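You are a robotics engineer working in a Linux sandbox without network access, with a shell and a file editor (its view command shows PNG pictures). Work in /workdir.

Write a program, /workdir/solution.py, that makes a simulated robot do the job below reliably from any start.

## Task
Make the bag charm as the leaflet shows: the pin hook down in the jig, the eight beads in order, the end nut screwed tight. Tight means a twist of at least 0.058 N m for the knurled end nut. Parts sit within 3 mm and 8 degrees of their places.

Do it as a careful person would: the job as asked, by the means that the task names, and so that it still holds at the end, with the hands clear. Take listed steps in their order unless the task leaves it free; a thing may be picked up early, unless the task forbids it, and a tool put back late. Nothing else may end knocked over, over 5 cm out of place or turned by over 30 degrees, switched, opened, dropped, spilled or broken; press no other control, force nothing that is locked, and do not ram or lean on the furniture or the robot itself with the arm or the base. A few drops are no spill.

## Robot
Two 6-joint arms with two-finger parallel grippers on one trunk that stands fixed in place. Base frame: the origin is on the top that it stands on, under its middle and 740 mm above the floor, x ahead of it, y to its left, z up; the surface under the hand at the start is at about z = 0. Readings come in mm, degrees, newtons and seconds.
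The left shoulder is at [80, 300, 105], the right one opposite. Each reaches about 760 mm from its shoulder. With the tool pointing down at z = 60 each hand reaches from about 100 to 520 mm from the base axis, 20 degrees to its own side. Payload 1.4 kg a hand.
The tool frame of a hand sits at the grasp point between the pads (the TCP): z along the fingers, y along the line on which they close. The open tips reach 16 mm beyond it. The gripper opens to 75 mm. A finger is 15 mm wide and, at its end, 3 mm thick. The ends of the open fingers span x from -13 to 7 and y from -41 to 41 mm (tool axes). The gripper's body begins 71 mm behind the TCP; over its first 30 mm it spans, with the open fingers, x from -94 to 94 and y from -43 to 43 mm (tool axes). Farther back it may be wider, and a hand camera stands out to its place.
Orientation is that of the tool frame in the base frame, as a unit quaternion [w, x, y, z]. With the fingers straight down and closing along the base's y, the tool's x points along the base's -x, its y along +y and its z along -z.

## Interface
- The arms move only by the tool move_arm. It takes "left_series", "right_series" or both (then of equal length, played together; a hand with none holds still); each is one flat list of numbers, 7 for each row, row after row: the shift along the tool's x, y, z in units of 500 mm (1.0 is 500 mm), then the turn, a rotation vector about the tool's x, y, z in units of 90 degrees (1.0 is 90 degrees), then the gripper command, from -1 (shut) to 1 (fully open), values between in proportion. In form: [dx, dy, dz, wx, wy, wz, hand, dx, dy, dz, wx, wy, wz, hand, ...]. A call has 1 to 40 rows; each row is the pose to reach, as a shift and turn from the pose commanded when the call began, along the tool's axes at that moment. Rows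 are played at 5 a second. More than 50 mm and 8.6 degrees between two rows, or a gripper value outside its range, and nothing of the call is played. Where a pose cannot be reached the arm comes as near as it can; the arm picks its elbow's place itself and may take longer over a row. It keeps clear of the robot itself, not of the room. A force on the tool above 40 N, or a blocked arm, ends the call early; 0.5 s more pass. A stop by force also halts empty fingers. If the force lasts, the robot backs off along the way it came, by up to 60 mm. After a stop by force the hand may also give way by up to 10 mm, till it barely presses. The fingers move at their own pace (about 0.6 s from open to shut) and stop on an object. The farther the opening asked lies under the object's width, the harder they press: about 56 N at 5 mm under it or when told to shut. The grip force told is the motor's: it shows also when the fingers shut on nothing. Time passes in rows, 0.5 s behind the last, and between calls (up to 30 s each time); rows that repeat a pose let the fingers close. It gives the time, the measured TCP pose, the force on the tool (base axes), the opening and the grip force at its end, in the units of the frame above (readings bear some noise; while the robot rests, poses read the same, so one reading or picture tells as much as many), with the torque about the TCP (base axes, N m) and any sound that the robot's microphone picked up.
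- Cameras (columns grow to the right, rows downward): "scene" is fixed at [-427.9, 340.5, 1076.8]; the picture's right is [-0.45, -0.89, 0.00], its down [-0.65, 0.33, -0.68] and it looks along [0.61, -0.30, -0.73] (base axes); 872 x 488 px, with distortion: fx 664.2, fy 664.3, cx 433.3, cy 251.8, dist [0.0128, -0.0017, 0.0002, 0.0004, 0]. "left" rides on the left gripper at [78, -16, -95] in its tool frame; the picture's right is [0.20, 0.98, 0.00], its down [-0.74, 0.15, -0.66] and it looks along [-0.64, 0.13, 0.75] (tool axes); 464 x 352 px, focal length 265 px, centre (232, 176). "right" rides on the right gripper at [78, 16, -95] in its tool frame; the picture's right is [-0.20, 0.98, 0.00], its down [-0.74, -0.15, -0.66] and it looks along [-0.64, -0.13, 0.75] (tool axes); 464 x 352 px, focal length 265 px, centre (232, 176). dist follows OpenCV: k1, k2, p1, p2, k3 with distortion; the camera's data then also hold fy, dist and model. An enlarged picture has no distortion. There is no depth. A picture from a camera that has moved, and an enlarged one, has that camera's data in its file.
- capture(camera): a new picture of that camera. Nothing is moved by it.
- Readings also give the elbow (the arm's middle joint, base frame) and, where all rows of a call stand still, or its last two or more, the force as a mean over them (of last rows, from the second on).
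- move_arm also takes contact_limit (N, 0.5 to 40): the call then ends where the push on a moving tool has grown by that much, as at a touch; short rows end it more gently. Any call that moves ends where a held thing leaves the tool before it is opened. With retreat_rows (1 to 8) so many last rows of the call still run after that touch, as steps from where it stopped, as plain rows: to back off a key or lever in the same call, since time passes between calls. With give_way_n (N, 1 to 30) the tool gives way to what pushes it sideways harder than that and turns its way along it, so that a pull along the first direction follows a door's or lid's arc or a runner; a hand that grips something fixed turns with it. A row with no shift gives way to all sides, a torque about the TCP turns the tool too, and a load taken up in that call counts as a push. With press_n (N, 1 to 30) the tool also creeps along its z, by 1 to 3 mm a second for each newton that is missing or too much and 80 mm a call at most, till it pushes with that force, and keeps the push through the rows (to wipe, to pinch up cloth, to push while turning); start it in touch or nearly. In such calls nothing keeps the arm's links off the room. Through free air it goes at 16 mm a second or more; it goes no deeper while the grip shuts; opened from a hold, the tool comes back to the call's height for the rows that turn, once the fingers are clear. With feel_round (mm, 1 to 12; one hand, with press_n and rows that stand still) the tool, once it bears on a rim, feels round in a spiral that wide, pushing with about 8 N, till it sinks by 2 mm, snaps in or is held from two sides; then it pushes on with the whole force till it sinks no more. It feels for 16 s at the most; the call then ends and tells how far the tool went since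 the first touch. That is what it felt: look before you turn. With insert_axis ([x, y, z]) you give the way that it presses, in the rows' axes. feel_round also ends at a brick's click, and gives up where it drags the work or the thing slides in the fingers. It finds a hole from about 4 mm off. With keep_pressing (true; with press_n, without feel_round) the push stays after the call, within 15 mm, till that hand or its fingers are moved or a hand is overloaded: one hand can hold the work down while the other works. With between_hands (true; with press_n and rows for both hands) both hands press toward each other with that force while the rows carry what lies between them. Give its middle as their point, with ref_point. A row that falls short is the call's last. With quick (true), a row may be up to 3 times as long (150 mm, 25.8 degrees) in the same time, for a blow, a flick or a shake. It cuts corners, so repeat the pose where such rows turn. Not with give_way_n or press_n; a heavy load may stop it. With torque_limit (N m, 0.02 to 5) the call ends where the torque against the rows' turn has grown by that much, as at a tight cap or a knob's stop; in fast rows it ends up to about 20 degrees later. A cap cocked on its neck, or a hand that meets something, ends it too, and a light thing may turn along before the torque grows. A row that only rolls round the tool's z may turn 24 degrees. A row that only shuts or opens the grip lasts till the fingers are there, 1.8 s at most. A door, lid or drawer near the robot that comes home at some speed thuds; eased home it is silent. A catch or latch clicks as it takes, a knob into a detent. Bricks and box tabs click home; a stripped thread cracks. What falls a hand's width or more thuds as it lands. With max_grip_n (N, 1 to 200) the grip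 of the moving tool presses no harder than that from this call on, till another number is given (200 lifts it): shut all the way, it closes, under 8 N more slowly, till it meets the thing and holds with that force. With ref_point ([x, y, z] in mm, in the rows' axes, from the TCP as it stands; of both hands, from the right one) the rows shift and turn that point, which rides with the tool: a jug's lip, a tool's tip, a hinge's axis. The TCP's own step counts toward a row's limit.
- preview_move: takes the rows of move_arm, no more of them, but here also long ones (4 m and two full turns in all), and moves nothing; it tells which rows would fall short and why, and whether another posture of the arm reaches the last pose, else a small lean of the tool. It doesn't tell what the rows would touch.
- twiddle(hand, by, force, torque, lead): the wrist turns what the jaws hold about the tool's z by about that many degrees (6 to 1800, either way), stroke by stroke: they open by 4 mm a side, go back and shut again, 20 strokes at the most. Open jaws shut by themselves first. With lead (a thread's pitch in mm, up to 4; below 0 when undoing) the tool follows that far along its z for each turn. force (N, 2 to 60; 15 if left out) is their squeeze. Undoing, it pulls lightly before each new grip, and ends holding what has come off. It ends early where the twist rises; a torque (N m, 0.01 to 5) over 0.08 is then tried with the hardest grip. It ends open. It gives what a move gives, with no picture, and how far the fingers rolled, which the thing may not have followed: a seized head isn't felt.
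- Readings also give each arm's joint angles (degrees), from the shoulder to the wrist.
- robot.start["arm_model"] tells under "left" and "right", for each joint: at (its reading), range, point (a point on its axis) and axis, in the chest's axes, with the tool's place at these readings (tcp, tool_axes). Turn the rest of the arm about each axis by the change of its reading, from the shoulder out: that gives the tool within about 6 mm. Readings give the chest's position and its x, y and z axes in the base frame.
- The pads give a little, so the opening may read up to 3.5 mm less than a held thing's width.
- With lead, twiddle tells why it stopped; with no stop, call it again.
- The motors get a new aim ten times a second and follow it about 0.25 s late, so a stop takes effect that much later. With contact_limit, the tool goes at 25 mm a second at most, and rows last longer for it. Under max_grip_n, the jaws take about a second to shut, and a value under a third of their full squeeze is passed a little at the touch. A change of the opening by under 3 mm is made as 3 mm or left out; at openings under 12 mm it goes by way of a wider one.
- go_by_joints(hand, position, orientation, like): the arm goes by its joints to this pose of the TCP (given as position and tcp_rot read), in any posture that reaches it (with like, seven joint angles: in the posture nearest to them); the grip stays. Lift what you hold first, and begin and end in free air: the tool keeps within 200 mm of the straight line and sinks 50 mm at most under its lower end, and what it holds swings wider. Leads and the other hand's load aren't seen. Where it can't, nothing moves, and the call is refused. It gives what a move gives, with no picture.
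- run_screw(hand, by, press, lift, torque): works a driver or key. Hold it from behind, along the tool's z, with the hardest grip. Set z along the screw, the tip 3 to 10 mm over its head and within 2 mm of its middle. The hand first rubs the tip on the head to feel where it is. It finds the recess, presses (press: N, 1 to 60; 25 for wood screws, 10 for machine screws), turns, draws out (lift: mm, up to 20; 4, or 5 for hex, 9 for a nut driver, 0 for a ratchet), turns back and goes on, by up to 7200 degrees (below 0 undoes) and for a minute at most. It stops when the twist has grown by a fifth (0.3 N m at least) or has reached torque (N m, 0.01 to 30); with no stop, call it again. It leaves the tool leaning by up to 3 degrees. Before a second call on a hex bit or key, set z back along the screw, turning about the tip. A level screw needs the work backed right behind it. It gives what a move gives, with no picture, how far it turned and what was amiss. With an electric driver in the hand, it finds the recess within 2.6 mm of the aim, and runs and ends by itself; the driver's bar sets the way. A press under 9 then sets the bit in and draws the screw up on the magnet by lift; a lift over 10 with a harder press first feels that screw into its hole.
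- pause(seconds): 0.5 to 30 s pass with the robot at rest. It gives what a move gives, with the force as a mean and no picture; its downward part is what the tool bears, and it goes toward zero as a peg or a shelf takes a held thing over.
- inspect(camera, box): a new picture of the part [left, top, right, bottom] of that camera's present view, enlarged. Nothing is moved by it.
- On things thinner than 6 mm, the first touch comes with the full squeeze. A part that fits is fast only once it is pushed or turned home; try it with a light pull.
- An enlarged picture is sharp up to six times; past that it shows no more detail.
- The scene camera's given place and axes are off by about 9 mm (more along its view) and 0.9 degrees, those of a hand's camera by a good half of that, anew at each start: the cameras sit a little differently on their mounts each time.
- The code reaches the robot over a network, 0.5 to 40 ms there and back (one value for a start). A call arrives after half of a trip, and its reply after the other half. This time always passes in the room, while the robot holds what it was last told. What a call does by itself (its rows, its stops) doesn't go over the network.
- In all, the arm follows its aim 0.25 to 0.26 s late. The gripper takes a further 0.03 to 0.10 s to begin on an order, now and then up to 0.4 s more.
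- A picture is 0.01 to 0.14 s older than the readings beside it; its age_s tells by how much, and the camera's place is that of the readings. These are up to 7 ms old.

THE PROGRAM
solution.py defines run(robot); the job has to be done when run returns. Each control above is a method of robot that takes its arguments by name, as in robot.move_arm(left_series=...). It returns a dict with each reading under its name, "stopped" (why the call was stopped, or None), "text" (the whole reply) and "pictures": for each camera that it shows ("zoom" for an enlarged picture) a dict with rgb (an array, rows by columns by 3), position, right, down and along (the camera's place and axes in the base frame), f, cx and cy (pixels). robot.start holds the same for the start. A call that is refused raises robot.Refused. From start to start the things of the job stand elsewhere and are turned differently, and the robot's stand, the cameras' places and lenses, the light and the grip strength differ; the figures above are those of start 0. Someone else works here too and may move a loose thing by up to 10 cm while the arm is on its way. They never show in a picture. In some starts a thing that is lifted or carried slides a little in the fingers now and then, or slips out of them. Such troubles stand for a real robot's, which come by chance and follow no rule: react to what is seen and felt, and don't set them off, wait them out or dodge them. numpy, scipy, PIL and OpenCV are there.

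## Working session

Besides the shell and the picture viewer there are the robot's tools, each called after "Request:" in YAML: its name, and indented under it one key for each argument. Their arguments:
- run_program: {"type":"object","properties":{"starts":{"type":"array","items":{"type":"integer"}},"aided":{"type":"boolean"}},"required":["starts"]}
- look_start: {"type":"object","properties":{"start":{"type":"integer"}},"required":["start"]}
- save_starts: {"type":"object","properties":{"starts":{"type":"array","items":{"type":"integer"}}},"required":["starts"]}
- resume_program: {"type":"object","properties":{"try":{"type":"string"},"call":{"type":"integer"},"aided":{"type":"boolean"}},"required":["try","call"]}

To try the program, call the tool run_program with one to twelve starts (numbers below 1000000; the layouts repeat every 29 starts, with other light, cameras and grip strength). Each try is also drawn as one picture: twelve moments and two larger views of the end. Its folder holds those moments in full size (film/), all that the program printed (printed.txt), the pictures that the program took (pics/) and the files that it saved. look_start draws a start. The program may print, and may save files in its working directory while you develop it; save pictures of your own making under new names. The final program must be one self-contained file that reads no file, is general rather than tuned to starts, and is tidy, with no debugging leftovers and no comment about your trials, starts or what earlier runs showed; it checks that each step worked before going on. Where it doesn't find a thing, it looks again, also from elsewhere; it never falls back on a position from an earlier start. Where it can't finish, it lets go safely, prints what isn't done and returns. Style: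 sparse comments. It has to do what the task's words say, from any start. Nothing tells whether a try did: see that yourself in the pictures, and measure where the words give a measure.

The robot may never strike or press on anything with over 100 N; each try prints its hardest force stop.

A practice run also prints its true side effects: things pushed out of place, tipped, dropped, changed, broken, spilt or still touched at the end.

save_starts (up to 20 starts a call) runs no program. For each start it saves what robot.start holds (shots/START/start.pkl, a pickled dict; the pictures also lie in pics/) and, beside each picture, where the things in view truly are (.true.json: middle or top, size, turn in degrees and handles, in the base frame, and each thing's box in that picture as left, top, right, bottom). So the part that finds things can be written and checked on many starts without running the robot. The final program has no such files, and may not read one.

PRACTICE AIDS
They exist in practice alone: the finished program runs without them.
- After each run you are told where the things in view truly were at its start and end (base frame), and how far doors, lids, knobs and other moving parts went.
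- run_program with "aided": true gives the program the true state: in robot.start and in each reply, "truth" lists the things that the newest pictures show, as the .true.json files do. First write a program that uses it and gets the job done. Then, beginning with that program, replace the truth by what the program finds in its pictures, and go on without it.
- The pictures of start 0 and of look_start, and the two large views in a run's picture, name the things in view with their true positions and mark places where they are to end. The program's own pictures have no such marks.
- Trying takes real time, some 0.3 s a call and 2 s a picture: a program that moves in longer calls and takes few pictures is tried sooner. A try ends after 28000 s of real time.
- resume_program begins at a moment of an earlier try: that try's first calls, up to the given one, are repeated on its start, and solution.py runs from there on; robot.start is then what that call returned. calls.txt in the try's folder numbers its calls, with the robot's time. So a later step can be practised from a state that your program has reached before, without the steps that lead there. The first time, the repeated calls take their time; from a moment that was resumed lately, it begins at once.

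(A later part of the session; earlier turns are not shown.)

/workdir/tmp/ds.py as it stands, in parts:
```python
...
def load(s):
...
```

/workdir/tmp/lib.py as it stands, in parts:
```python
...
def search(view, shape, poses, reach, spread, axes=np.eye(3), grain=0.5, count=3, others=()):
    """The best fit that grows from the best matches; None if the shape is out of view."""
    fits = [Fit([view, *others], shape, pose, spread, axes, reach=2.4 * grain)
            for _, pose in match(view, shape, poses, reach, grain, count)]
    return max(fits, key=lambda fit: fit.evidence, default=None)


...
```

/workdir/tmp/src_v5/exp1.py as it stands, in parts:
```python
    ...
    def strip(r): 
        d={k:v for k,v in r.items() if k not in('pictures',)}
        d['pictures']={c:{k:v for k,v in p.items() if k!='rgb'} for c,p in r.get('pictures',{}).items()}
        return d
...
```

```bash
cd /workdir && sed -n 341,663p src/job.py; cat src/full.py
```

```text
        anchor = charm_anchor(bench, height, 35)[0], (crown, R)
        nudge(bench, grasp, anchor, (crown, axes_along(R[:, 2]) @ upright), (pin.at(height), upright))
    raise Trouble("the pin leans in the jig")


def nut_gap(bench, arm, expected):
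    """The gap under the nut on the pin, as the arm's camera shows it; None if it does not."""
    top = bench.stack_top()
    place = bench.pin.at(top + expected + NUT.height / 2)
    view = anchored_view(bench, arm, place - 4 * UP, 26, *anchor_under(bench, NUT, place))
    fit = view and search(view, NUT.shape, [(place, bench.pin.R)], 7, [3, 3, 0.3, 0.03, 0.03, 0.03],
                          axes_along(unit(place - view.eye)), grain=0.3)
    if not fit or fit.score < 0.3:
        return None
    seen = meeting_point([view.eye, place], [unit(fit.p - view.eye), UP])
    return expected + (seen - place)[2] if norm((seen - place)[:2]) < 1.2 else None


# ----------------------------------------------------------------- the job

NUT_RESTS = 4.2     # the gap under the nut before its thread takes
PITCH = 0.5
NUT_GRIP = 32       # N; at this squeeze the pads slip on the nut at well over twice the twist that counts as tight
WRIST_FRICTION, TIGHT_TWIST = 0.06, 0.11    # N m; the twist that is asked for is 0.058


def locate(bench, kind):
    """A loose part of this kind, just seen from near."""
    near = None
    for _ in range(4):
        loose = [part for part in bench.parts if part.kind is kind and not part.placed]
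        part = max(loose, key=lambda part: abs(part.R[2, 2])) if loose and near is None else find_part(bench, kind, near)
        if examine(bench, part):
            return part
        near = part.p
        bench.remove(part)
    raise Trouble(f"a {kind.name} part was not found")


def restage(bench, part):
    """Puts an awkward part down anew, going nearer to the robot's own guard if there is no other way."""
    staging = onto_table(bench, part)
    for daring in (0.0, 12.0, 24.0, 40.0):
        bench.daring = daring
        grasp = plan(bench, part, staging, anyhow=True)
        if grasp:
            take(bench, grasp)
            return put_down(bench, grasp, staging)
        for arm in bench.arms.values():
            bench.park(arm)
    raise Trouble(f"the {part.kind.name} part cannot be reached")


def fetch(bench, kind, goal):
    """Picks a part up so that it can reach its goal."""
    for _ in range(5):
        bench.daring = 0.0
        if kind is PIN:
            find_pin(bench)
        part = bench.pin if kind is PIN else locate(bench, kind)
        grasp = plan(bench, part, goal)
        if grasp:
            take(bench, grasp)
            return grasp
        restage(bench, part)
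    raise Trouble(f"the {kind.name} part could not be set right")


def seat_of(bench, kind):
    """The pose of the next part on the charm."""
    if kind is PIN:
        return bench.jig[0] + JIG_TOP * UP, bench.jig[1]
    return bench.pin.at(bench.stack_top() + kind.height / 2 + (kind is NUT) * NUT_RESTS / 2), bench.pin.R


def leave(bench, grasp, pose):
    """Lets go of a part on the charm and checks that it is there."""
    release(bench, grasp, pose)
    if not confirm(bench, grasp.part):
        raise Trouble(f"the {grasp.part.kind.name} part is not in its place")
    bench.grasp = None


def stand_pin(bench):
    goal = into_jig(bench)
    grasp = fetch(bench, PIN, goal)
    R, seat = carry(bench, grasp, goal)
    for _ in range(4):
        R = align(bench, grasp, goal, seat + (5 - HOOK_END) * UP, R, seat + 18 * UP, 36, (SLOT, seat_of(bench, PIN)))
        if lower(grasp, seat + np.array([[22], [15], [8], [-0.5]]) * UP, R):
            grasp.part.placed = True
            leave(bench, grasp, (seat, R))
            return straighten(bench)
    raise Trouble("the hook does not go into the slot")


def over_tip(bench, grasp, goal, R):
    """Lines the held part up just over the pin's tip; gives its axes."""
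    pin, half = bench.pin, grasp.part.kind.height / 2
    for gap in (12, 5):
        R = align(bench, grasp, goal, pin.at(PIN_TIP + gap + half), R, pin.at(PIN_TIP + 4), 30, charm_anchor(bench, PIN_TIP, 40))
    return R


def lift_off(bench, grasp):
    """Raises a part that is held at the jig until it is clear of the slot or the pin."""
    kind, p = grasp.part.kind, grasp.held()[0]
    clear = JIG_TOP + (8 - HOOK_END if kind is PIN else PIN_TIP + 15 + kind.height / 2)
    if norm((p - bench.jig[0])[:2]) < 30 and p[2] < clear:
        grasp.arm.shift((clear - p[2]) * UP)


def thread(bench, kind):
    pin, (seat, _) = bench.pin, seat_of(bench, kind)
    goal = onto_pin(bench, kind, (seat - pin.p)[2] + 1)
    grasp = fetch(bench, kind, goal)
    R, last = carry(bench, grasp, goal)
    through = pin.at(PIN_TIP - min(8 + kind.height / 2, PIN_TIP - (seat - pin.p)[2] - 1))
    for _ in range(4):
        R = over_tip(bench, grasp, goal, R)
        if lower(grasp, [pin.at(PIN_TIP + kind.height / 2 - 6), through], R) and not beside_pin(bench, grasp):
            break
        lift_off(bench, grasp)
    else:
        raise Trouble(f"the {kind.name} bead does not go on the pin")
    grasp.part.placed = True
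    bench.make_room(grasp.arm, grasp.arm.reach(*grasp.tool(np.linspace(through, last, 4), R))[0], 8)
    grasp.bring(last, R, step=6.0, tries=1)
    leave(bench, grasp, (seat, R))
    if kind.square:
        straighten(bench)


def start_nut(bench):
    """Sets the nut on the pin and gives it a first turn under a light push."""
    rest = bench.pin.at(bench.stack_top() + NUT_RESTS + NUT.height / 2)
    goal = onto_thread(bench, rest - 2 * UP)
    grasp = fetch(bench, NUT, goal)
    arm, R = grasp.arm, carry(bench, grasp, goal)[0]
    for _ in range(4):
        R = over_tip(bench, grasp, goal, R)
        lower(grasp, [rest + 3 * UP, rest], R, 2.0)
        grasp.part.placed = True    # the thread may have caught, and lifting the nut would then pull the pin out
        gaps = (nut_gap(bench, camera, NUT_RESTS) for camera in (arm, bench.other(arm))
                if camera is arm or watches(bench, camera, rest))
        gap = next((gap for gap in gaps if gap is not None), NUT_RESTS)
        if gap < NUT_RESTS + 3:
            break
        grasp.part.placed = False
        lift_off(bench, grasp)
    else:
        raise Trouble("the nut does not go on the pin")
    p, axes = arm.aimed_pose
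    centre, yaws = p + axes @ grasp.p - (gap - NUT_RESTS + 2) * UP, clear_turns(bench, grasp, rest - 2 * UP)
    if len(yaws):
        bench.make_room(arm, arm.reach(*grasp.tool(centre, spin(2, yaws)))[0], 10)
        sweep(grasp, centre, yaws[-1])
    leave(bench, grasp, seat_of(bench, NUT))
    straighten(bench)


def sound_out(bench, grasp, yaws):
    """Swings the open hand over the nut; gives where the seated nut's middle is for this arm, and the arm's sag."""
    arm, top, errors, sags = grasp.arm, bench.stack_top(), [], []
    above = grasp.part.p + 22 * UP
    anchor = anchor_under(bench, NUT, grasp.part.p)
    bench.park(bench.other(arm), arm.reach(*grasp.tool(above, spin(2, yaws)))[0])
    bench.travel(arm, arm.reach(*grasp.tool(above, spin(2, yaws[-1])))[0], 12.0, grip=grasp.opening)
    for yaw in np.linspace(yaws[-1], yaws[0], 4):
        sweep(grasp, above, yaw)
        sags.append(arm.aimed_pose[0] - arm.pose[0])
        view = anchored_view(bench, arm, bench.pin.at(top), 28, *anchor)
        if view:
            seen = Fit([view], *anchor, [8, 8, 8, 0.02, 0.02, 0.02]).p
            errors.append(arm.camera_pose(arm.joints)[0] - view.eye + seen - anchor[1][0])
    if len(errors) < 3:
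        raise Trouble("the top of the charm was not seen")
    return bench.pin.at(top + NUT.height / 2) + np.mean(errors, 0), np.mean(sags, 0)


def grip_nut(grasp, place, yaw):
    """Shuts the fingers on the nut alone, going higher where they meet the wider bead under it."""
    for rise in (0, 2, 4):
        grasp.bring(place + rise * UP, spin(2, yaw), step=6.0, tolerance=1.2, tries=2)
        grasp.arm.set_grip(0, max_grip_n=NUT_GRIP)
        if NUT.width - 4 < grasp.arm.opening < NUT.width + 0.5:
            return rise
        grasp.arm.set_grip(grasp.opening)
    raise Trouble("the fingers do not shut on the nut")


def has_stalled(gaps, stride, turns):
    """Whether the nut has all but stopped sinking over so many turns; gaps has one entry, or None, for each stroke."""
    count = int(turns / stride) + 2
    seen = [(number, gap) for number, gap in enumerate(gaps[-count:]) if gap is not None]
    return len(gaps) >= count and len(seen) >= 0.8 * count and np.polyfit(*zip(*seen), 1)[0] > -0.3 * PITCH * stride


def screw(bench):
    """Runs the nut down stroke by stroke until it sits on the beads and the pads slip on it under a rise in twist."""
    nut = bench.charm()[-1]
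    grasp, yaws = crown_grasp(bench, nut, nut.p)
    arm, (seated, sag) = grasp.arm, sound_out(bench, grasp, yaws)
    gap, stride = NUT_RESTS / 2, (yaws[0] - yaws[-1]) / (2 * np.pi)
    gaps, free, seating = [], [], [0.0] * 3
    for stroke in range(int(20 / stride)):
        gaps.append(nut_gap(bench, arm, gap))
        gap = gap if gaps[-1] is None else max(gaps[-1], 0.0)
        twist = np.mean(seating[-3:]) - np.median(free + [WRIST_FRICTION] * 2)
        if gap < 1.3 and has_stalled(gaps, stride, 1.0 if twist > TIGHT_TWIST else 4.0):
            bench.tight, nut.p = True, bench.pin.at(bench.stack_top() + NUT.height / 2)
            return arm.shift(RETREAT * UP)
        if gaps[-4:] == [None] * 4 or has_stalled(gaps, stride, 5):
            break
        seated = seated + grip_nut(grasp, seated + gap * UP, yaws[0]) * UP / 2
        centre = seated + sag + gap * UP
        sweep(grasp, centre - min(2 + 0.2 * stroke, 4) * (gap > NUT_RESTS - 1) * UP, yaws[-1])
        (seating if gap < 1.3 else free).append(arm.twist(3 if gap < 1.3 else 1))
        arm.set_grip(grasp.opening)
        sweep(grasp, centre, yaws[0])
    raise Trouble("the nut does not run down the thread")


def let_go(bench):
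    """Empties the hands and backs them off; a part that is not on the charm is put down."""
    grasp = bench.grasp
    if grasp and len(grasp.arm.load):
        arm, part = grasp.arm, grasp.part
        if part.placed or arm.opening < 0.8:
            return release(bench, grasp, grasp.held())
        grasp.width = arm.opening
        lift_off(bench, grasp)
        first, second = [onto_table(bench, part), back_home][::-1 if part.kind is PIN else 1]
        try:
            return put_down(bench, grasp, first)
        except Trouble:
            check_held(grasp)
            return put_down(bench, grasp, second)
    for arm in bench.arms.values():
        if arm.grip < 20:
            arm.set_grip(30)
        if bench.clearance(arm, arm.joints) < 12:
            arm.back_off(25)


def recover(bench):
    """After a mishap: frees the hands, stands the pin upright and finds the part that was handled last."""
    let_go(bench)
    part = bench.grasp and bench.grasp.part
    there = None
    if part:
        bench.remove(part)
        if norm((part.p - bench.jig[0])[:2]) < 70:
            there = Pin(seat_of(bench, PIN)) if part.kind is PIN else Part(part.kind, seat_of(bench, part.kind))
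            there.placed = True
            bench.add(there)
    try:
        for arm in bench.arms.values():
            bench.park(arm)
        if bench.charm() and (there is not bench.pin or stance(bench)):
            straighten(bench)
        if there and confirm(bench, there, 0.36):
            part = there = None
    finally:
        bench.remove(there)
    if part and part.kind is PIN:
        find_pin(bench, part.at(60) * [1, 1, 0])
    elif part:
        find_part(bench, part.kind, part.p * [1, 1, 0] + 10 * UP)
    bench.grasp = None


def take_stock(bench):
    survey(bench)
    for kind in [KINDS[name] for name in ORDER] + [NUT]:
        if sum(part.kind is kind for part in bench.parts) < kind.count:
            hunt(bench, kind, bench.views, None, 3)


def steps_left(bench):
    """What is still to do, as names and actions."""
    steps = [("the pin", stand_pin)]
    steps += [(f"the {name} bead", lambda bench, name=name: thread(bench, KINDS[name])) for name in ORDER]
    steps += [("setting the nut on", start_nut)]
    first = [("finding the things", take_stock)] * (bench.clutter is None)
    return first + steps[len(bench.charm()):] + [("screwing the nut tight", screw)] * (not bench.tight)


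def work(bench):
    """Does the steps in order and tries again after mishaps; gives the last mishap if it gives up."""
    mishaps, upset = [], False
    while True:
        steps = steps_left(bench)
        bench.setbacks = mishaps.count(len(steps))
        try:
            if upset:
                recover(bench)
                upset = False
            elif steps:
                steps[0][1](bench)
            else:
                straighten(bench)
                if bench.tight:
                    return None
                raise Trouble("the nut may have eased")
        except Exception as mishap:
            upset = True
            mishaps.append(len(steps))
            if bench.setbacks >= 9 or len(mishaps) > 40:
                return mishap


def finish(bench):
    mishap = work(bench)
    for action in [let_go] * 2 * bool(mishap) + [lambda bench, arm=arm: bench.park(arm) for arm in bench.arms.values()]:
        try:
            action(bench)
        except Trouble as trouble:
            print("A hand could not be drawn back:", trouble)
    if mishap:
        print(f"Not done: {', '.join(name for name, _ in steps_left(bench)) or 'standing the pin upright'} ({mishap}).")
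    else:
        print("The charm is made.")
trace_calls('hunt','find_part','find_pin','examine','examine_pin','plan','take','carry','put_down','measure','align','refit','confirm','lower','beside_pin','spot_held',
            'permitted','stance','straighten','nudge','square_up','grip_nut','handy_way','restage','nut_gap','sound_out','sweep','let_go','recover','crown_grasp','Bench.park')
_go=Arm.go
def logged_go(self,p,R=None,**k):
    r=_go(self,p,R,**k); say('      go',self.side,p.round(1),'err',(self.pose[0]-p).round(1),'F',self.reading[self.side+'_force'],'open',self.opening); return r
Arm.go=logged_go
def say_truth(b):
    if not TRUTH or b.jig is None: return
    b.robot.capture(camera='scene')
    say('TRUTH',' | '.join('%s %s y%.0f t%.0f'%(t['name'].split()[0],np.array(t['centre'],int),t['yaw'],t['tilt']) for t in sorted(TRUTH,key=lambda t:t['centre'][2]) if norm((t['centre']-b.jig[0])[:2])<25 and t['name'].split()[0] in('charm','purple','knurled')))
def stepped(fn):
    def step(b,*a):
        say('STEP',fn.__name__,*map(brief,a))
        try: fn(b,*a)
        except Trouble as e: say('MISHAP',fn.__name__,e); raise
        except Exception as e: say('MISHAP BUG',traceback.format_exc()[-1200:]); raise
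        finally: dump(b)
        if fn.__name__=='take_stock': say('jig',b.jig[0],bearing(b.jig[1][:,0])/DEG,'rest',b.rest and b.rest[0],' '.join(map(brief,b.parts)))
        say_truth(b); checkpoint(b,'%s%d'%(fn.__name__,len(b.charm())))
    return step
for n in ('take_stock','stand_pin','thread','start_nut','screw','recover'): globals()[n]=stepped(globals()[n])
_set_grip=Arm.set_grip
def logged_grip(self,o,**k):
    tw=lambda: self.reading[self.side+'_torque'][2]
    before=tw(); r=_set_grip(self,o,**k)
    if sys._getframe(1).f_code.co_name=='screw': say('      TWIST %.2f -> %.2f'%(before,tw()),' '.join('%s%.0f'%(t['name'][0],t['yaw']) for t in TRUTH if t['name'].split()[0] in('charm','purple','knurled')))
    if o==0: say('      shut',self.side,k.get('max_grip_n'),'->',self.opening)
    return r
Arm.set_grip=logged_grip
def run(robot):
    b=dev_bench(robot)
    try: finish(b)
    except Exception as e: say(traceback.format_exc()); print('FAILED',e)
    import resource; say('END rss',resource.getrusage(0).ru_maxrss/1e3,'cpu',time.process_time())
    dump(b)
_twist=Arm.twist
def logged_twist(self,n):
    t=_twist(self,n); say('      MEAN %.2f (%d)'%(t,n)); return t
Arm.twist=logged_twist
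_finish=finish
def finish(b):
    _finish(b); say_truth(b)
```

```bash
cd /workdir && export OMP_NUM_THREADS=1 OPENBLAS_NUM_THREADS=1 && python - <<'E'
import pickle,re,collections,numpy as np
np.set_printoptions(precision=0,suppress=True,linewidth=200)
res=pickle.load(open('runs/031_start8/res.pkl','rb'))
print(len(res))
print(res[0][-1][:900])
c=collections.Counter()
for r in res:
    m=re.search(r"fall short: row ([\d, ]+)",r[-1])
    last=int(m[1].split(',')[-1]) if m else 0
    c[(r[0],r[1],last<=6)]+=1
print(c)
for name in ('nut','cube','ball','gold'):
    print(name)
    ok=[]
    for r in res:
        if r[0]!=name: continue
        m=re.search(r"fall short: row ([\d, ]+)",r[-1])
        rows=[int(x) for x in m[1].split(',') if x.strip()] if m else []
        if not [x for x in rows if x>6]: ok.append(r)
    for r in ok[:45]: print('  ',r[1],'h%.0f t%.0f r%.0f gap%.0f lw%.0f'%r[2:7],np.degrees(r[7]))
    print('  n ok',len(ok))
E
```

```text
501
left hand would fall short: row 5, 6, 7, 8, 9, 10 (row 5: joint 4 at its end (1 is at the shoulder); short by 93.0 mm and 198.0 degrees; another posture of the arm reaches the last pose)
Counter({('cube', 'right', False): 135, ('cube', 'left', False): 133, ('nut', 'right', False): 62, ('cube', 'left', True): 37, ('cube', 'right', True): 35, ('ball', 'right', False): 31, ('ball', 'left', False): 24, ('gold', 'left', False): 23, ('nut', 'left', False): 9, ('ball', 'right', True): 8, ('ball', 'left', True): 4})
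nut
  n ok 0
cube
   left h30 t-38 r0 gap3 lw8 [-53.  -1. 147.  39.  38. -81.]
   left h30 t-30 r0 gap4 lw7 [-58.  -6. 146.  40.  31. -87.]
   left h250 t38 r20 gap0 lw6 [-69. -14. 146.  32.  41.  42.]
   left h20 t-38 r0 gap3 lw1 [-54.   6. 140.  45.  37. -70.]
   left h20 t-30 r0 gap4 lw-0 [-59.   1. 140.  45.  31. -77.]
   left h20 t-7 r20 gap0 lw-0 [ -77.  -29.  155.   33.    6. -100.]
   left h40 t-22 r0 gap4 lw-1 [ -64.  -15.  149.   40.   23. -105.]
   left h20 t0 r20 gap1 lw-2 [ -85.  -29.  153.   36.   -4. -105.]
   left h30 t-22 r0 gap4 lw-4 [-63.  -9. 145.  43.  24. -93.]
   left h20 t7 r20 gap0 lw-4 [ -93.  -26.  150.   39.  -14. -110.]
   left h20 t-22 r0 gap4 lw-5 [-63.  -3. 140.  46.  24. -83.]
   left h40 t-30 r0 gap4 lw-5 [-58. -13. 152.  36.  31. -99.]
   left h10 t-38 r0 gap3 lw-6 [-57.  12. 133.  52.  35. -61.]
   left h10 t-7 r20 gap0 lw-6 [-73. -25. 153.  32.  11. -86.]
   left h10 t-30 r0 gap4 lw-7 [-60.   7. 134.  50.  29. -67.]
   left h280 t22 r20 gap0 lw-8 [-76. -17. 145.  30.  23.   4.]
   left h10 t-22 r0 gap4 lw-8 [-64.   2. 135.  50.  23. -73.]
   left h10 t0 r20 gap1 lw-8 [-81. -27. 152.  34.   1. -91.]
   left h10 t7 r20 gap0 lw-10 [-89. -26. 150.  36.  -9. -96.]
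   left h40 t-38 r0 gap3 lw-11 [-53.  -9. 154.  32.  39. -93.]
   left h290 t22 r20 gap0 lw-11 [-77. -20. 148.  27.  18.  -7.]
   left h30 t-7 r20 gap0 lw-11 [ -82.  -32.  156.   34.    0. -114.]
   left h0 t-7 r20 gap0 lw-11 [-71. -20. 150.  33.  14. -74.]
   left h270 t22 r20 gap0 lw-12 [-75. -13. 142.  33.  26.  15.]
   left h0 t-38 r0 gap3 lw-12 [-59.  18. 126.  58.  33. -53.]
   left h0 t-30 r0 gap4 lw-13 [-62.  12. 128.  55.  27. -58.]
   left h280 t15 r20 gap0 lw-13 [-76.  -9. 138.  36.  22.   4.]
   left h0 t-22 r0 gap4 lw-14 [-66.   6. 130.  53.  22. -64.]
   left h300 t38 r20 gap0 lw-14 [-85. -40. 162.  15.   5. -20.]
   left h0 t-15 r0 gap5 lw-15 [-70.   2. 131.  52.  15. -70.]
   left h270 t45 r-20 gap0 lw-15 [-116.  -30.  159.   16.  -37.  -24.]
   left h260 t22 r20 gap0 lw-15 [-75.  -9. 138.  38.  29.  26.]
   left h250 t22 r20 gap0 lw-16 [-76.  -5. 134.  43.  30.  36.]
   left h10 t-15 r0 gap4 lw-18 [-69.  -2. 135.  50.  16. -79.]
   left h270 t15 r20 gap0 lw-18 [-77.  -6. 135.  40.  24.  14.]
   left h280 t38 r0 gap4 lw-18 [-98. -33. 157.  19. -10. -15.]
   left h40 t-15 r0 gap2 lw-19 [ -70.  -16.  146.   44.   15. -111.]
   right h80 t0 r-20 gap1 lw8 [ 82.  33.  86.  59. -21.   2.]
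   right h80 t7 r-20 gap0 lw4 [ 82.  26.  96.  48. -21.   2.]
   right h90 t7 r-20 gap0 lw-1 [ 82.  29.  91.  54. -22.  -8.]
   right h80 t15 r-20 gap0 lw-2 [ 82.  20. 106.  38. -21.   2.]
   right h20 t-7 r0 gap5 lw-3 [82. 32. 88. 63. -8. 62.]
   right h10 t-15 r0 gap5 lw-6 [ 78.  33.  89.  63. -15.  67.]
   right h100 t7 r-20 gap0 lw-6 [ 83.  32.  87.  59. -23. -18.]
   right h70 t0 r-20 gap1 lw-6 [ 81.  30.  91.  54. -21.  11.]
  n ok 72
ball
   left h0 t-38 r0 gap4 lw-13 [-66.  29. 108.  60.  35. -60.]
   left h0 t-30 r0 gap4 lw-13 [-68.  25. 110.  57.  29. -65.]
   left h10 t-38 r0 gap1 lw-19 [-64.  24. 116.  52.  37. -70.]
   left h10 t-30 r0 gap1 lw-19 [-67.  19. 117.  51.  30. -75.]
   right h350 t-38 r0 gap4 lw-7 [ 63.  21. 120.  52. -37.  68.]
   right h350 t-30 r0 gap4 lw-8 [ 66.  17. 121.  50. -30.  74.]
   right h0 t-38 r0 gap4 lw-9 [ 65.  27. 111.  60. -35.  59.]
   right h0 t-30 r0 gap4 lw-10 [ 67.  22. 113.  57. -29.  64.]
   right h340 t-38 r0 gap3 lw-13 [ 62.  15. 128.  43. -38.  79.]
   right h340 t-30 r0 gap2 lw-14 [ 65.  11. 128.  43. -31.  84.]
   right h340 t-22 r0 gap2 lw-15 [ 69.   8. 127.  45. -24.  89.]
   right h10 t-30 r0 gap1 lw-16 [ 69.  27. 106.  63. -27.  55.]
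  n ok 12
gold
  n ok 0
```

```bash
cd /workdir && export OMP_NUM_THREADS=1 OPENBLAS_NUM_THREADS=1 && python - <<'E'
import pickle,re,collections,numpy as np
np.set_printoptions(precision=0,suppress=True,linewidth=200)
res=pickle.load(open('runs/031_start8/res.pkl','rb'))
for name in ('nut','gold'):
    print(name)
    for r in res:
        if r[0]!=name: continue
        t=r[-1].replace('hand would fall short: ','').replace('another posture of the arm reaches the last pose','OTHER').replace('(1 is at the shoulder)','')
        print('  h%.0f t%.0f r%.0f g%.0f lw%.0f'%r[2:7],np.degrees(r[7]),t[:150])
E
```

```text
nut
  h150 t7 r-20 g0 lw-18 [-94.  34.  84.  45.  16. 113.] left row 5, 6, 7, 8, 9, 10 (row 5: joint 4 at its end ; short by 93.0 mm and 198.0 degrees; OTHER)
  h340 t0 r20 g0 lw-40 [-87.  39.  78.  43.   9. -68.] left row 9, 10 (row 9: the arm would meet the robot's body; short by 18.0 mm and 0.0 degrees; no clear posture reaches the last pose from here)
  h340 t7 r20 g0 lw-40 [-89.  36.  82.  39.   1. -68.] left row 7, 8, 9, 10 (row 7: the arm would meet the other arm; short by 23.0 mm and 2.0 degrees; no clear posture reaches the last pose from here)
  h330 t7 r20 g0 lw-52 [-88.  38.  79.  41.   5. -58.] left row 7, 8, 9, 10 (row 7: the arm would meet the other arm; short by 19.0 mm and 2.0 degrees; no clear posture reaches the last pose from here; it 
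  h330 t-7 r20 g0 lw-53 [-84.  47.  65.  54.  19. -57.] left row 9, 10 (row 9: the arm would meet the robot's body; short by 19.0 mm and 0.0 degrees; no clear posture reaches the last pose from here)
  h330 t0 r20 g1 lw-54 [-86.  42.  73.  47.  12. -58.] left row 9, 10 (row 9: the arm would meet the robot's body; short by 9.0 mm and 0.0 degrees; no clear posture reaches the last pose from here)
  h320 t7 r20 g0 lw-62 [-88.  40.  75.  44.   9. -48.] left row 7, 8, 9, 10 (row 7: the arm would meet the other arm; short by 11.0 mm and 1.0 degrees; no clear posture reaches the last pose from here; it 
  h320 t0 r20 g1 lw-68 [-86.  46.  65.  53.  15. -48.] left row 8, 9, 10 (row 8: the arm would meet the other arm; short by 66.0 mm and 0.0 degrees; no clear posture reaches the last pose from here; it doe
  h320 t-7 r20 g0 lw-68 [-84.  53.  54.  63.  21. -47.] left row 6, 7, 8, 9, 10 (row 6: joint 4 at its end ; short by 20.0 mm and 2.0 degrees; no clear posture reaches the last pose from here)
  h140 t-38 r0 g3 lw4 [127.  18. 127.  70.   7. -11.] right row 5, 6, 7, 8, 9, 10 (row 5: joint 4 at its end ; short by 77.0 mm and 29.0 degrees; OTHER)
  h150 t-38 r0 g3 lw3 [133.  17. 129.  69.  10. -14.] right row 5, 6, 7, 8, 9, 10 (row 5: joint 4 at its end ; short by 57.0 mm and 24.0 degrees; OTHER)
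  h150 t-30 r0 g3 lw2 [132.   9. 133.  66.   9. -16.] right row 6, 7, 8, 9, 10 (row 6: joint 4 at its end ; short by 61.0 mm and 28.0 degrees; OTHER)
  h140 t-30 r0 g3 lw-1 [126.  10. 131.  67.   6. -12.] right row 6, 7, 8, 9, 10 (row 6: joint 4 at its end ; short by 70.0 mm and 30.0 degrees; OTHER)
  h160 t-38 r0 g3 lw-3 [139.  15. 131.  68.  12. -17.] right row 5, 6, 7, 8, 9, 10 (row 5: joint 4 at its end ; short by 38.0 mm and 16.0 degrees; OTHER)
  h160 t-30 r0 g3 lw-3 [137.   7. 135.  65.  11. -20.] right row 6, 7, 8, 9, 10 (row 6: joint 4 at its end ; short by 45.0 mm and 211.0 degrees; OTHER)
  h160 t-22 r0 g3 lw-3 [135.  -1. 138.  62.   9. -23.] right row 6, 7, 8, 9, 10 (row 6: joint 4 at its end ; short by 46.0 mm and 227.0 degrees; no clear posture reaches the last pose from here; it does wi
  h150 t-22 r0 g3 lw-6 [130.   0. 137.  63.   7. -19.] right row 6, 7, 8, 9, 10 (row 6: the arm would meet the robot's body; short by 6.0 mm and 3.0 degrees; no clear posture reaches the last pose from her
  h130 t-22 r0 g3 lw-6 [120.   3. 134.  64.   3.  -9.] right row 7, 8, 9, 10 (row 7: joint 4 at its end ; short by 47.0 mm and 249.0 degrees; no clear posture reaches the last pose from here; it does with 
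  h140 t-22 r0 g3 lw-7 [125.   2. 135.  64.   5. -14.] right row 7, 8, 9, 10 (row 7: joint 4 at its end ; short by 49.0 mm and 256.0 degrees; no clear posture reaches the last pose from here; it does with 
  h100 t-7 r20 g0 lw-7 [125.  -6. 139.  61.  15.  25.] right row 9, 10 (row 9: the arm would meet the robot's body; short by 26.0 mm and 0.0 degrees; no clear posture reaches the last pose from here)
  h170 t-7 r-20 g0 lw-8 [118.  -3. 137.  66.  -7. -52.] right row 6, 7, 8, 9, 10 (row 6: joint 4 at its end ; short by 38.0 mm and 193.0 degrees; no clear posture reaches the last pose from here; it does wi
  h170 t-7 r0 g3 lw-9 [132. -20. 146.  59.   4. -37.] right row 6, 7, 8, 9, 10 (row 6: joint 4 at its end ; short by 41.0 mm and 226.0 degrees; OTHER)
  h170 t-15 r0 g3 lw-10 [137. -12. 143.  60.   8. -32.] right row 6, 7, 8, 9, 10 (row 6: joint 4 at its end ; short by 43.0 mm and 233.0 degrees; OTHER)
  h170 t-22 r0 g3 lw-10 [140.  -4. 140.  62.  11. -28.] right row 6, 7, 8, 9, 10 (row 6: joint 4 at its end ; short by 45.0 mm and 225.0 degrees; OTHER)
  h170 t-38 r0 g3 lw-10 [145.  13. 134.  67.  15. -21.] right row 5, 6, 7, 8, 9, 10 (row 5: joint 4 at its end ; short by 7.0 mm and 3.0 degrees; OTHER)
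  h170 t-30 r0 g3 lw-10 [143.   5. 137.  64.  13. -24.] right row 6, 7, 8, 9, 10 (row 6: joint 4 at its end ; short by 45.0 mm and 218.0 degrees; OTHER)
  h150 t7 r-20 g0 lw-10 [ 99. -15. 143.  63. -19. -54.] right row 6, 7, 8, 9, 10 (row 6: joint 4 at its end ; short by 35.0 mm and 204.0 degrees; no clear posture reaches the last pose from here; it does wi
  h130 t-30 r0 g3 lw-11 [121.  11. 130.  67.   4.  -8.] right row 5, 6, 7, 8, 9, 10 (row 5: joint 4 at its end ; short by 19.0 mm and 7.0 degrees; OTHER)
  h130 t-38 r0 g3 lw-11 [122.  19. 126.  71.   5.  -7.] right row 4, 5, 6, 7, 8, 9, 10 (row 4: joint 4 at its end ; short by 10.0 mm and 4.0 degrees; OTHER)
  h90 t-7 r20 g0 lw-11 [120.  -5. 138.  62.  13.  31.] right row 7, 8, 9, 10 (row 7: the arm would meet the robot's body; short by 41.0 mm and 15.0 degrees; no clear posture reaches the last pose from here
  h100 t0 r20 g1 lw-12 [128. -14. 143.  59.  17.  29.] right row 9, 10 (row 9: the arm would meet the robot's body; short by 27.0 mm and 0.0 degrees; no clear posture reaches the last pose from here)
  h90 t0 r20 g0 lw-12 [124. -12. 142.  61.  16.  35.] right row 9, 10 (row 9: the arm would meet the robot's body; short by 27.0 mm and 0.0 degrees; no clear posture reaches the last pose from here)
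  h160 t-15 r0 g4 lw-12 [133. -10. 142.  60.   6. -27.] right row 6, 10 (row 6: joint 4 at its end ; short by 44.0 mm and 234.0 degrees; no clear posture reaches the last pose from here; it does with the to
  h170 t0 r0 g3 lw-13 [127. -28. 149.  58.  -1. -43.] right row 6, 7, 8, 9, 10 (row 6: joint 4 at its end ; short by 38.0 mm and 226.0 degrees; no clear posture reaches the last pose from here; it does wi
  h180 t-7 r-20 g0 lw-14 [122.  -4. 138.  66.  -5. -57.] right row 5, 6, 7, 8, 9, 10 (row 5: joint 4 at its end ; short by 7.0 mm and 3.0 degrees; no clear posture reaches the last pose from here)
  h140 t7 r-20 g0 lw-14 [ 95. -16. 144.  61. -21. -48.] right row 7, 8, 9, 10 (row 7: joint 4 at its end ; short by 32.0 mm and 201.0 degrees; OTHER)
  h100 t7 r20 g0 lw-15 [132. -22. 147.  58.  21.  34.] right row 9, 10 (row 9: the arm would meet the robot's body; short by 28.0 mm and 0.0 degrees; no clear posture reaches the last pose from here)
  h180 t0 r-20 g0 lw-15 [117.  -8. 139.  66. -10. -65.] right row 5, 6, 7, 8, 9, 10 (row 5: joint 4 at its end ; short by 6.0 mm and 4.0 degrees; no clear posture reaches the last pose from here)
  h180 t-7 r0 g1 lw-16 [136. -23. 148.  59.   5. -44.] right row 6, 7, 8, 9, 10 (row 6: joint 4 at its end ; short by 40.0 mm and 226.0 degrees; no clear posture reaches the last pose from here)
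  h180 t-15 r0 g1 lw-16 [141. -15. 145.  60.   9. -38.] right row 6, 7, 8, 9, 10 (row 6: joint 4 at its end ; short by 42.0 mm and 229.0 degrees; no clear posture reaches the last pose from here; it does wi
  h160 t7 r-20 g0 lw-18 [103. -13. 142.  64. -18. -61.] right row 6, 7, 8, 9, 10 (row 6: joint 4 at its end ; short by 35.0 mm and 195.0 degrees; no clear posture reaches the last pose from here; it does wi
  h150 t-15 r0 g4 lw-18 [128.  -8. 140.  60.   5. -21.] right row 7, 9, 10 (row 7: joint 4 at its end ; short by 44.0 mm and 245.0 degrees; no clear posture reaches the last pose from here; it does with the
  h160 t-7 r0 g5 lw-19 [129. -18. 145.  59.   3. -31.] right row 6, 10 (row 6: joint 4 at its end ; short by 42.0 mm and 234.0 degrees; no clear posture reaches the last pose from here; it does with the to
  h180 t0 r0 g0 lw-19 [129. -30. 150.  59.  -1. -51.] right row 6, 7, 8, 9, 10 (row 6: joint 4 at its end ; short by 37.0 mm and 222.0 degrees; no clear posture reaches the last pose from here)
  h110 t-7 r20 g0 lw-20 [129.  -8. 141.  60.  16.  20.] right row 9, 10 (row 9: the arm would meet the robot's body; short by 4.0 mm and 0.0 degrees; no clear posture reaches the last pose from here; it doe
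  h170 t0 r-20 g1 lw-20 [113.  -8. 139.  65. -12. -59.] right row 6, 7, 8, 9, 10 (row 6: joint 4 at its end ; short by 37.0 mm and 193.0 degrees; no clear posture reaches the last pose from here)
  h170 t7 r0 g2 lw-20 [119. -35. 151.  58.  -7. -51.] right row 6, 8, 9, 10 (row 6: joint 4 at its end ; short by 36.0 mm and 220.0 degrees; no clear posture reaches the last pose from here; it does with 
  h170 t7 r-20 g0 lw-20 [106. -12. 141.  65. -16. -67.] right row 6, 7, 8, 9, 10 (row 6: joint 4 at its end ; short by 35.0 mm and 190.0 degrees; no clear posture reaches the last pose from here)
  h160 t7 r0 g4 lw-20 [118. -35. 151.  57.  -6. -42.] right row 6, 8, 9, 10 (row 6: joint 4 at its end ; short by 37.0 mm and 228.0 degrees; no clear posture reaches the last pose from here; it does with 
  h90 t-7 r0 g0 lw-21 [102. -14. 143.  58.  -3.  12.] right row 8, 9, 10 (row 8: the arm would meet the robot's body; short by 13.0 mm and 0.0 degrees; no clear posture reaches the last pose from here)
  h160 t0 r0 g5 lw-22 [124. -27. 148.  58.  -1. -36.] right row 6, 10 (row 6: joint 4 at its end ; short by 39.0 mm and 234.0 degrees; no clear posture reaches the last pose from here; it does with the to
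  h160 t15 r0 g3 lw-22 [109. -42. 153.  58. -13. -50.] right row 6, 7, 8, 9, 10 (row 6: joint 4 at its end ; short by 34.0 mm and 225.0 degrees; no clear posture reaches the last pose from here)
  h140 t-15 r0 g4 lw-22 [124.  -7. 139.  61.   4. -16.] right row 7, 8, 9, 10 (row 7: joint 4 at its end ; short by 44.0 mm and 247.0 degrees; no clear posture reaches the last pose from here; it does with 
  h130 t-15 r0 g4 lw-24 [119.  -6. 138.  61.   2. -11.] right row 7, 8, 9, 10 (row 7: joint 4 at its end ; short by 44.0 mm and 248.0 degrees; no clear posture reaches the last pose from here; it does with 
  h340 t0 r20 g0 lw-25 [ 80. -16. 146.  70.  -5.  99.] right row 5, 6, 7, 8, 9, 10 (row 5: joint 4 at its end ; short by 60.0 mm and 8.0 degrees; no clear posture reaches the last pose from here)
  h340 t7 r20 g0 lw-25 [ 88. -15. 144.  72.  -0. 109.] right row 4, 5, 6, 7, 8, 9, 10 (row 4: joint 4 at its end ; short by 34.0 mm and 4.0 degrees; no clear posture reaches the last pose from here)
  h130 t0 r-20 g1 lw-26 [ 96. -12. 142.  61. -18. -35.] right row 7, 9, 10 (row 7: joint 4 at its end ; short by 34.0 mm and 210.0 degrees; no clear posture reaches the last pose from here; it does with the
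  h120 t-7 r-20 g0 lw-27 [ 95.  -6. 139.  61. -16. -26.] right row 7, 9, 10 (row 7: joint 4 at its end ; short by 37.0 mm and 215.0 degrees; no clear posture reaches the last pose from here; it does with the
  h170 t15 r0 g1 lw-27 [109. -41. 153.  60. -14. -60.] right row 6, 7, 8, 9, 10 (row 6: joint 4 at its end ; short by 33.0 mm and 215.0 degrees; no clear posture reaches the last pose from here)
  h110 t0 r20 g1 lw-29 [132. -16. 145.  58.  18.  23.] right row 9, 10 (row 9: the arm would meet the robot's body; short by 27.0 mm and 0.0 degrees; no clear posture reaches the last pose from here)
  h150 t-7 r0 g3 lw-29 [125. -17. 144.  58.   3. -25.] right row 7, 9, 10 (row 7: joint 4 at its end ; short by 39.0 mm and 237.0 degrees; no clear posture reaches the last pose from here; it does with the
  h150 t22 r0 g3 lw-29 [ 99. -50. 156.  58. -19. -49.] right row 6, 7, 8, 9, 10 (row 6: joint 4 at its end ; short by 33.0 mm and 229.0 degrees; no clear posture reaches the last pose from here)
  h90 t0 r0 g0 lw-29 [104. -24. 147.  56.  -1.  14.] right row 8, 9, 10 (row 8: the arm would meet the robot's body; short by 13.0 mm and 0.0 degrees; no clear posture reaches the last pose from here)
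  h160 t22 r0 g2 lw-30 [ 97. -47. 155.  60. -21. -61.] right row 6, 7, 8, 9, 10 (row 6: joint 4 at its end ; short by 32.0 mm and 217.0 degrees; no clear posture reaches the last pose from here; it does wi
  h130 t7 r-20 g0 lw-31 [ 92. -19. 145.  60. -21. -41.] right row 7, 9, 10 (row 7: joint 4 at its end ; short by 33.0 mm and 211.0 degrees; no clear posture reaches the last pose from here; it does with the
  h150 t30 r0 g1 lw-33 [ 85. -54. 158.  61. -28. -61.] right row 5, 6, 7, 8, 9, 10 (row 5: joint 4 at its end ; short by 44.0 mm and 30.0 degrees; no clear posture reaches the last pose from here)
  h160 t30 r0 g1 lw-38 [ 83. -48. 156.  63. -30. -75.] right row 4, 5, 6, 7, 8, 9, 10 (row 4: joint 4 at its end ; short by 11.0 mm and 8.0 degrees; no clear posture reaches the last pose from here)
  h330 t-7 r20 g0 lw-38 [ 68. -20. 150.  68. -11.  94.] right row 5, 6, 7, 8, 9, 10 (row 5: joint 4 at its end ; short by 46.0 mm and 7.0 degrees; no clear posture reaches the last pose from here)
  h330 t0 r20 g1 lw-39 [ 77. -19. 148.  70.  -7. 105.] right row 4, 5, 6, 7, 8, 9, 10 (row 4: joint 4 at its end ; short by 11.0 mm and 1.0 degrees; no clear posture reaches the last pose from here)
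  h320 t0 r20 g1 lw-53 [ 73. -23. 150.  71.  -9. 112.] right row 4, 5, 6, 7, 8, 9, 10 (row 4: joint 4 at its end ; short by 21.0 mm and 2.0 degrees; no clear posture reaches the last pose from here)
  h320 t-7 r20 g0 lw-55 [ 64. -24. 152.  69. -13. 100.] right row 5, 6, 7, 8, 9, 10 (row 5: joint 4 at its end ; short by 54.0 mm and 8.0 degrees; no clear posture reaches the last pose from here)
gold
  h10 t-22 r0 g0 lw-22 [ -3.  -5. 144.  63.   5. -12.] left row 7 (row 7: joint 4 at its end ; short by 26.0 mm and 9.0 degrees; no clear posture reaches the last pose from here; it does with the tool turn
  h0 t-22 r0 g0 lw-24 [ -9.  -4. 143.  63.   4.  -8.] left row 7, 9, 10 (row 7: joint 4 at its end ; short by 27.0 mm and 10.0 degrees; no clear posture reaches the last pose from here; it does with the t
  h10 t-15 r0 g1 lw-26 [ -5. -14. 147.  62.   4. -14.] left row 7, 10 (row 7: joint 4 at its end ; short by 9.0 mm and 3.0 degrees; no clear posture reaches the last pose from here; it does with the tool t
  h20 t-7 r0 g1 lw-28 [ -2. -26. 151.  62.   3. -22.] left row 7, 8, 9, 10 (row 7: the arm would meet the robot's body; short by 12.0 mm and 3.0 degrees; no clear posture reaches the last pose from here; 
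  h20 t-15 r0 g1 lw-28 [  1. -16. 148.  62.   5. -18.] left row 7, 8, 9, 10 (row 7: joint 4 at its end ; short by 9.0 mm and 2.0 degrees; OTHER)
  h20 t-22 r0 g0 lw-28 [  3.  -6. 145.  63.   7. -16.] left row 7 (row 7: joint 4 at its end ; short by 24.0 mm and 7.0 degrees; OTHER)
  h350 t-22 r0 g0 lw-29 [-15.  -3. 143.  63.   2.  -5.] left row 7, 9, 10 (row 7: joint 4 at its end ; short by 27.0 mm and 12.0 degrees; no clear posture reaches the last pose from here; it does with the t
  h10 t-7 r0 g1 lw-30 [ -7. -25. 150.  62.   2. -17.] left row 8, 9, 10 (row 8: the arm would meet the robot's body; short by 70.0 mm and 1.0 degrees; no clear posture reaches the last pose from here; it 
  h10 t0 r0 g2 lw-30 [-10. -35. 153.  62.   0. -20.] left row 7, 8, 9, 10 (row 7: the arm would meet the robot's body; short by 13.0 mm and 4.0 degrees; no clear posture reaches the last pose from here; 
  h20 t0 r0 g2 lw-34 [ -7. -36. 153.  63.   0. -27.] left row 7, 8, 9, 10 (row 7: the arm would meet the robot's body; short by 21.0 mm and 5.0 degrees; no clear posture reaches the last pose from here; 
  h30 t-15 r0 g1 lw-34 [  7. -17. 149.  62.   6. -23.] left row 7, 8, 9, 10 (row 7: joint 4 at its end ; short by 17.0 mm and 4.0 degrees; no clear posture reaches the last pose from here; it does with the
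  h30 t-7 r0 g1 lw-34 [  3. -27. 152.  63.   4. -27.] left row 7, 8, 9, 10 (row 7: the arm would meet the robot's body; short by 21.0 mm and 4.0 degrees; no clear posture reaches the last pose from here; 
  h30 t-22 r0 g0 lw-34 [ 10.  -8. 147.  63.   8. -19.] left row 7, 8 (row 7: joint 4 at its end ; short by 25.0 mm and 7.0 degrees; OTHER)
  h40 t-15 r0 g1 lw-40 [ 12. -20. 151.  63.   7. -27.] left row 7, 8, 9, 10 (row 7: the arm would meet the robot's body; short by 22.0 mm and 4.0 degrees; no clear posture reaches the last pose from here; 
  h40 t-22 r0 g0 lw-40 [ 16. -10. 148.  63.   9. -22.] left row 7, 8, 9, 10 (row 7: joint 4 at its end ; short by 25.0 mm and 6.0 degrees; no clear posture reaches the last pose from here; it does with the
  h270 t-22 r0 g0 lw-40 [-65. -11. 149.  63.  -9.  24.] left row 7, 8, 9, 10 (row 7: joint 4 at its end ; short by 24.0 mm and 22.0 degrees; no clear posture reaches the last pose from here)
  h270 t-15 r0 g1 lw-40 [-61. -21. 151.  63.  -7.  29.] left row 7, 8, 9, 10 (row 7: joint 4 at its end ; short by 22.0 mm and 22.0 degrees; no clear posture reaches the last pose from here)
  h40 t-7 r0 g1 lw-43 [  8. -29. 153.  63.   4. -32.] left row 7, 8, 9, 10 (row 7: the arm would meet the robot's body; short by 29.0 mm and 5.0 degrees; no clear posture reaches the last pose from here)
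  h50 t-22 r0 g0 lw-44 [ 22. -12. 150.  63.  10. -26.] left row 7, 8, 9, 10 (row 7: joint 4 at its end ; short by 25.0 mm and 6.0 degrees; no clear posture reaches the last pose from here)
  h260 t-22 r0 g0 lw-44 [-71. -14. 150.  63. -10.  27.] left row 6, 7, 8, 9, 10 (row 6: joint 4 at its end ; short by 9.0 mm and 8.0 degrees; no clear posture reaches the last pose from here)
  h50 t-15 r0 g1 lw-45 [ 18. -22. 152.  63.   8. -31.] left row 6, 7, 8, 9, 10 (row 6: the arm would meet the robot's body; short by 3.0 mm and 1.0 degrees; no clear posture reaches the last pose from here
  h260 t-15 r0 g0 lw-48 [-67. -23. 152.  63.  -8.  33.] left row 6, 7, 8, 9, 10 (row 6: joint 4 at its end ; short by 9.0 mm and 8.0 degrees; no clear posture reaches the last pose from here)
  h60 t-22 r0 g0 lw-49 [ 29. -15. 152.  63.  11. -29.] left row 6, 7, 8, 9, 10 (row 6: joint 4 at its end ; short by 9.0 mm and 2.0 degrees; no clear posture reaches the last pose from here)
```

```bash
cd /workdir && cat tmp/t39.py; ls shots/8 shots/8/pics 2>/dev/null; ls runs | tail -20
```

```text
from ds import *
def study(run,pt,name,near,tilts=np.arange(-80,81,5)):
    b,V=load3(run,pt); part=min((p for p in b.parts if p.kind.name==name and not p.placed),key=lambda p:norm(p.p[:2]-near))
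    print(run,part.p,bearing(part.R[:,0])/DEG)
    for arm in b.arms.values():
        heading,tilt,roll=grid((np.arange(0,360,90)*DEG+bearing(part.R[:,0])) if part.kind.square else np.arange(0,360,10)*DEG,tilts*DEG,[0])
        R=orient(heading,tilt); hold=np.array([1.0,0,14]); p=part.p-R@hold
        q,room=arm.reach(p,R); k=room>4
        if not k.any(): print(arm.side,'none'); continue
        q,heading,tilt=q[k],heading[k],tilt[k]
        hand=hand_spheres(arm.side,part.kind.width+8); C,r=arm_spheres(*arm.links(q),hand)
        d=b.distance(C[:,:-3],[part])-1.15*r[:-3]; lw=leeway(arm,q)
        for i in np.argsort(-np.minimum(d.min(1),lw+20))[:6]:
            j=d[i].argmin(); print('  ',arm.side,int(heading[i]/DEG),int(tilt[i]/DEG),'gap %.1f'%d[i,j],C[i,j].round(),r[j],'leeway %.0f'%lw[i],(q[i]/DEG).round())
study('030_157',None,'purple',[53,69]); study('030_146',None,'white',[55,-7]); study('030_153',None,'nut',[20,-198])
shots/8:
pics
start.pkl

shots/8/pics:
000_left.json
000_left.png
000_left.true.json
000_right.json
000_right.png
000_right.true.json
000_scene.json
000_scene.png
000_scene.true.json
027_start19
028_start11
028_start15
028_start19
028_start26
028_start5
028_start8
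029_start117
029_start121
029_start124
029_start125
029_start133
029_start140
030_start146
030_start153
030_start157
030_start161
030_start170
030_start173
031_start8
```

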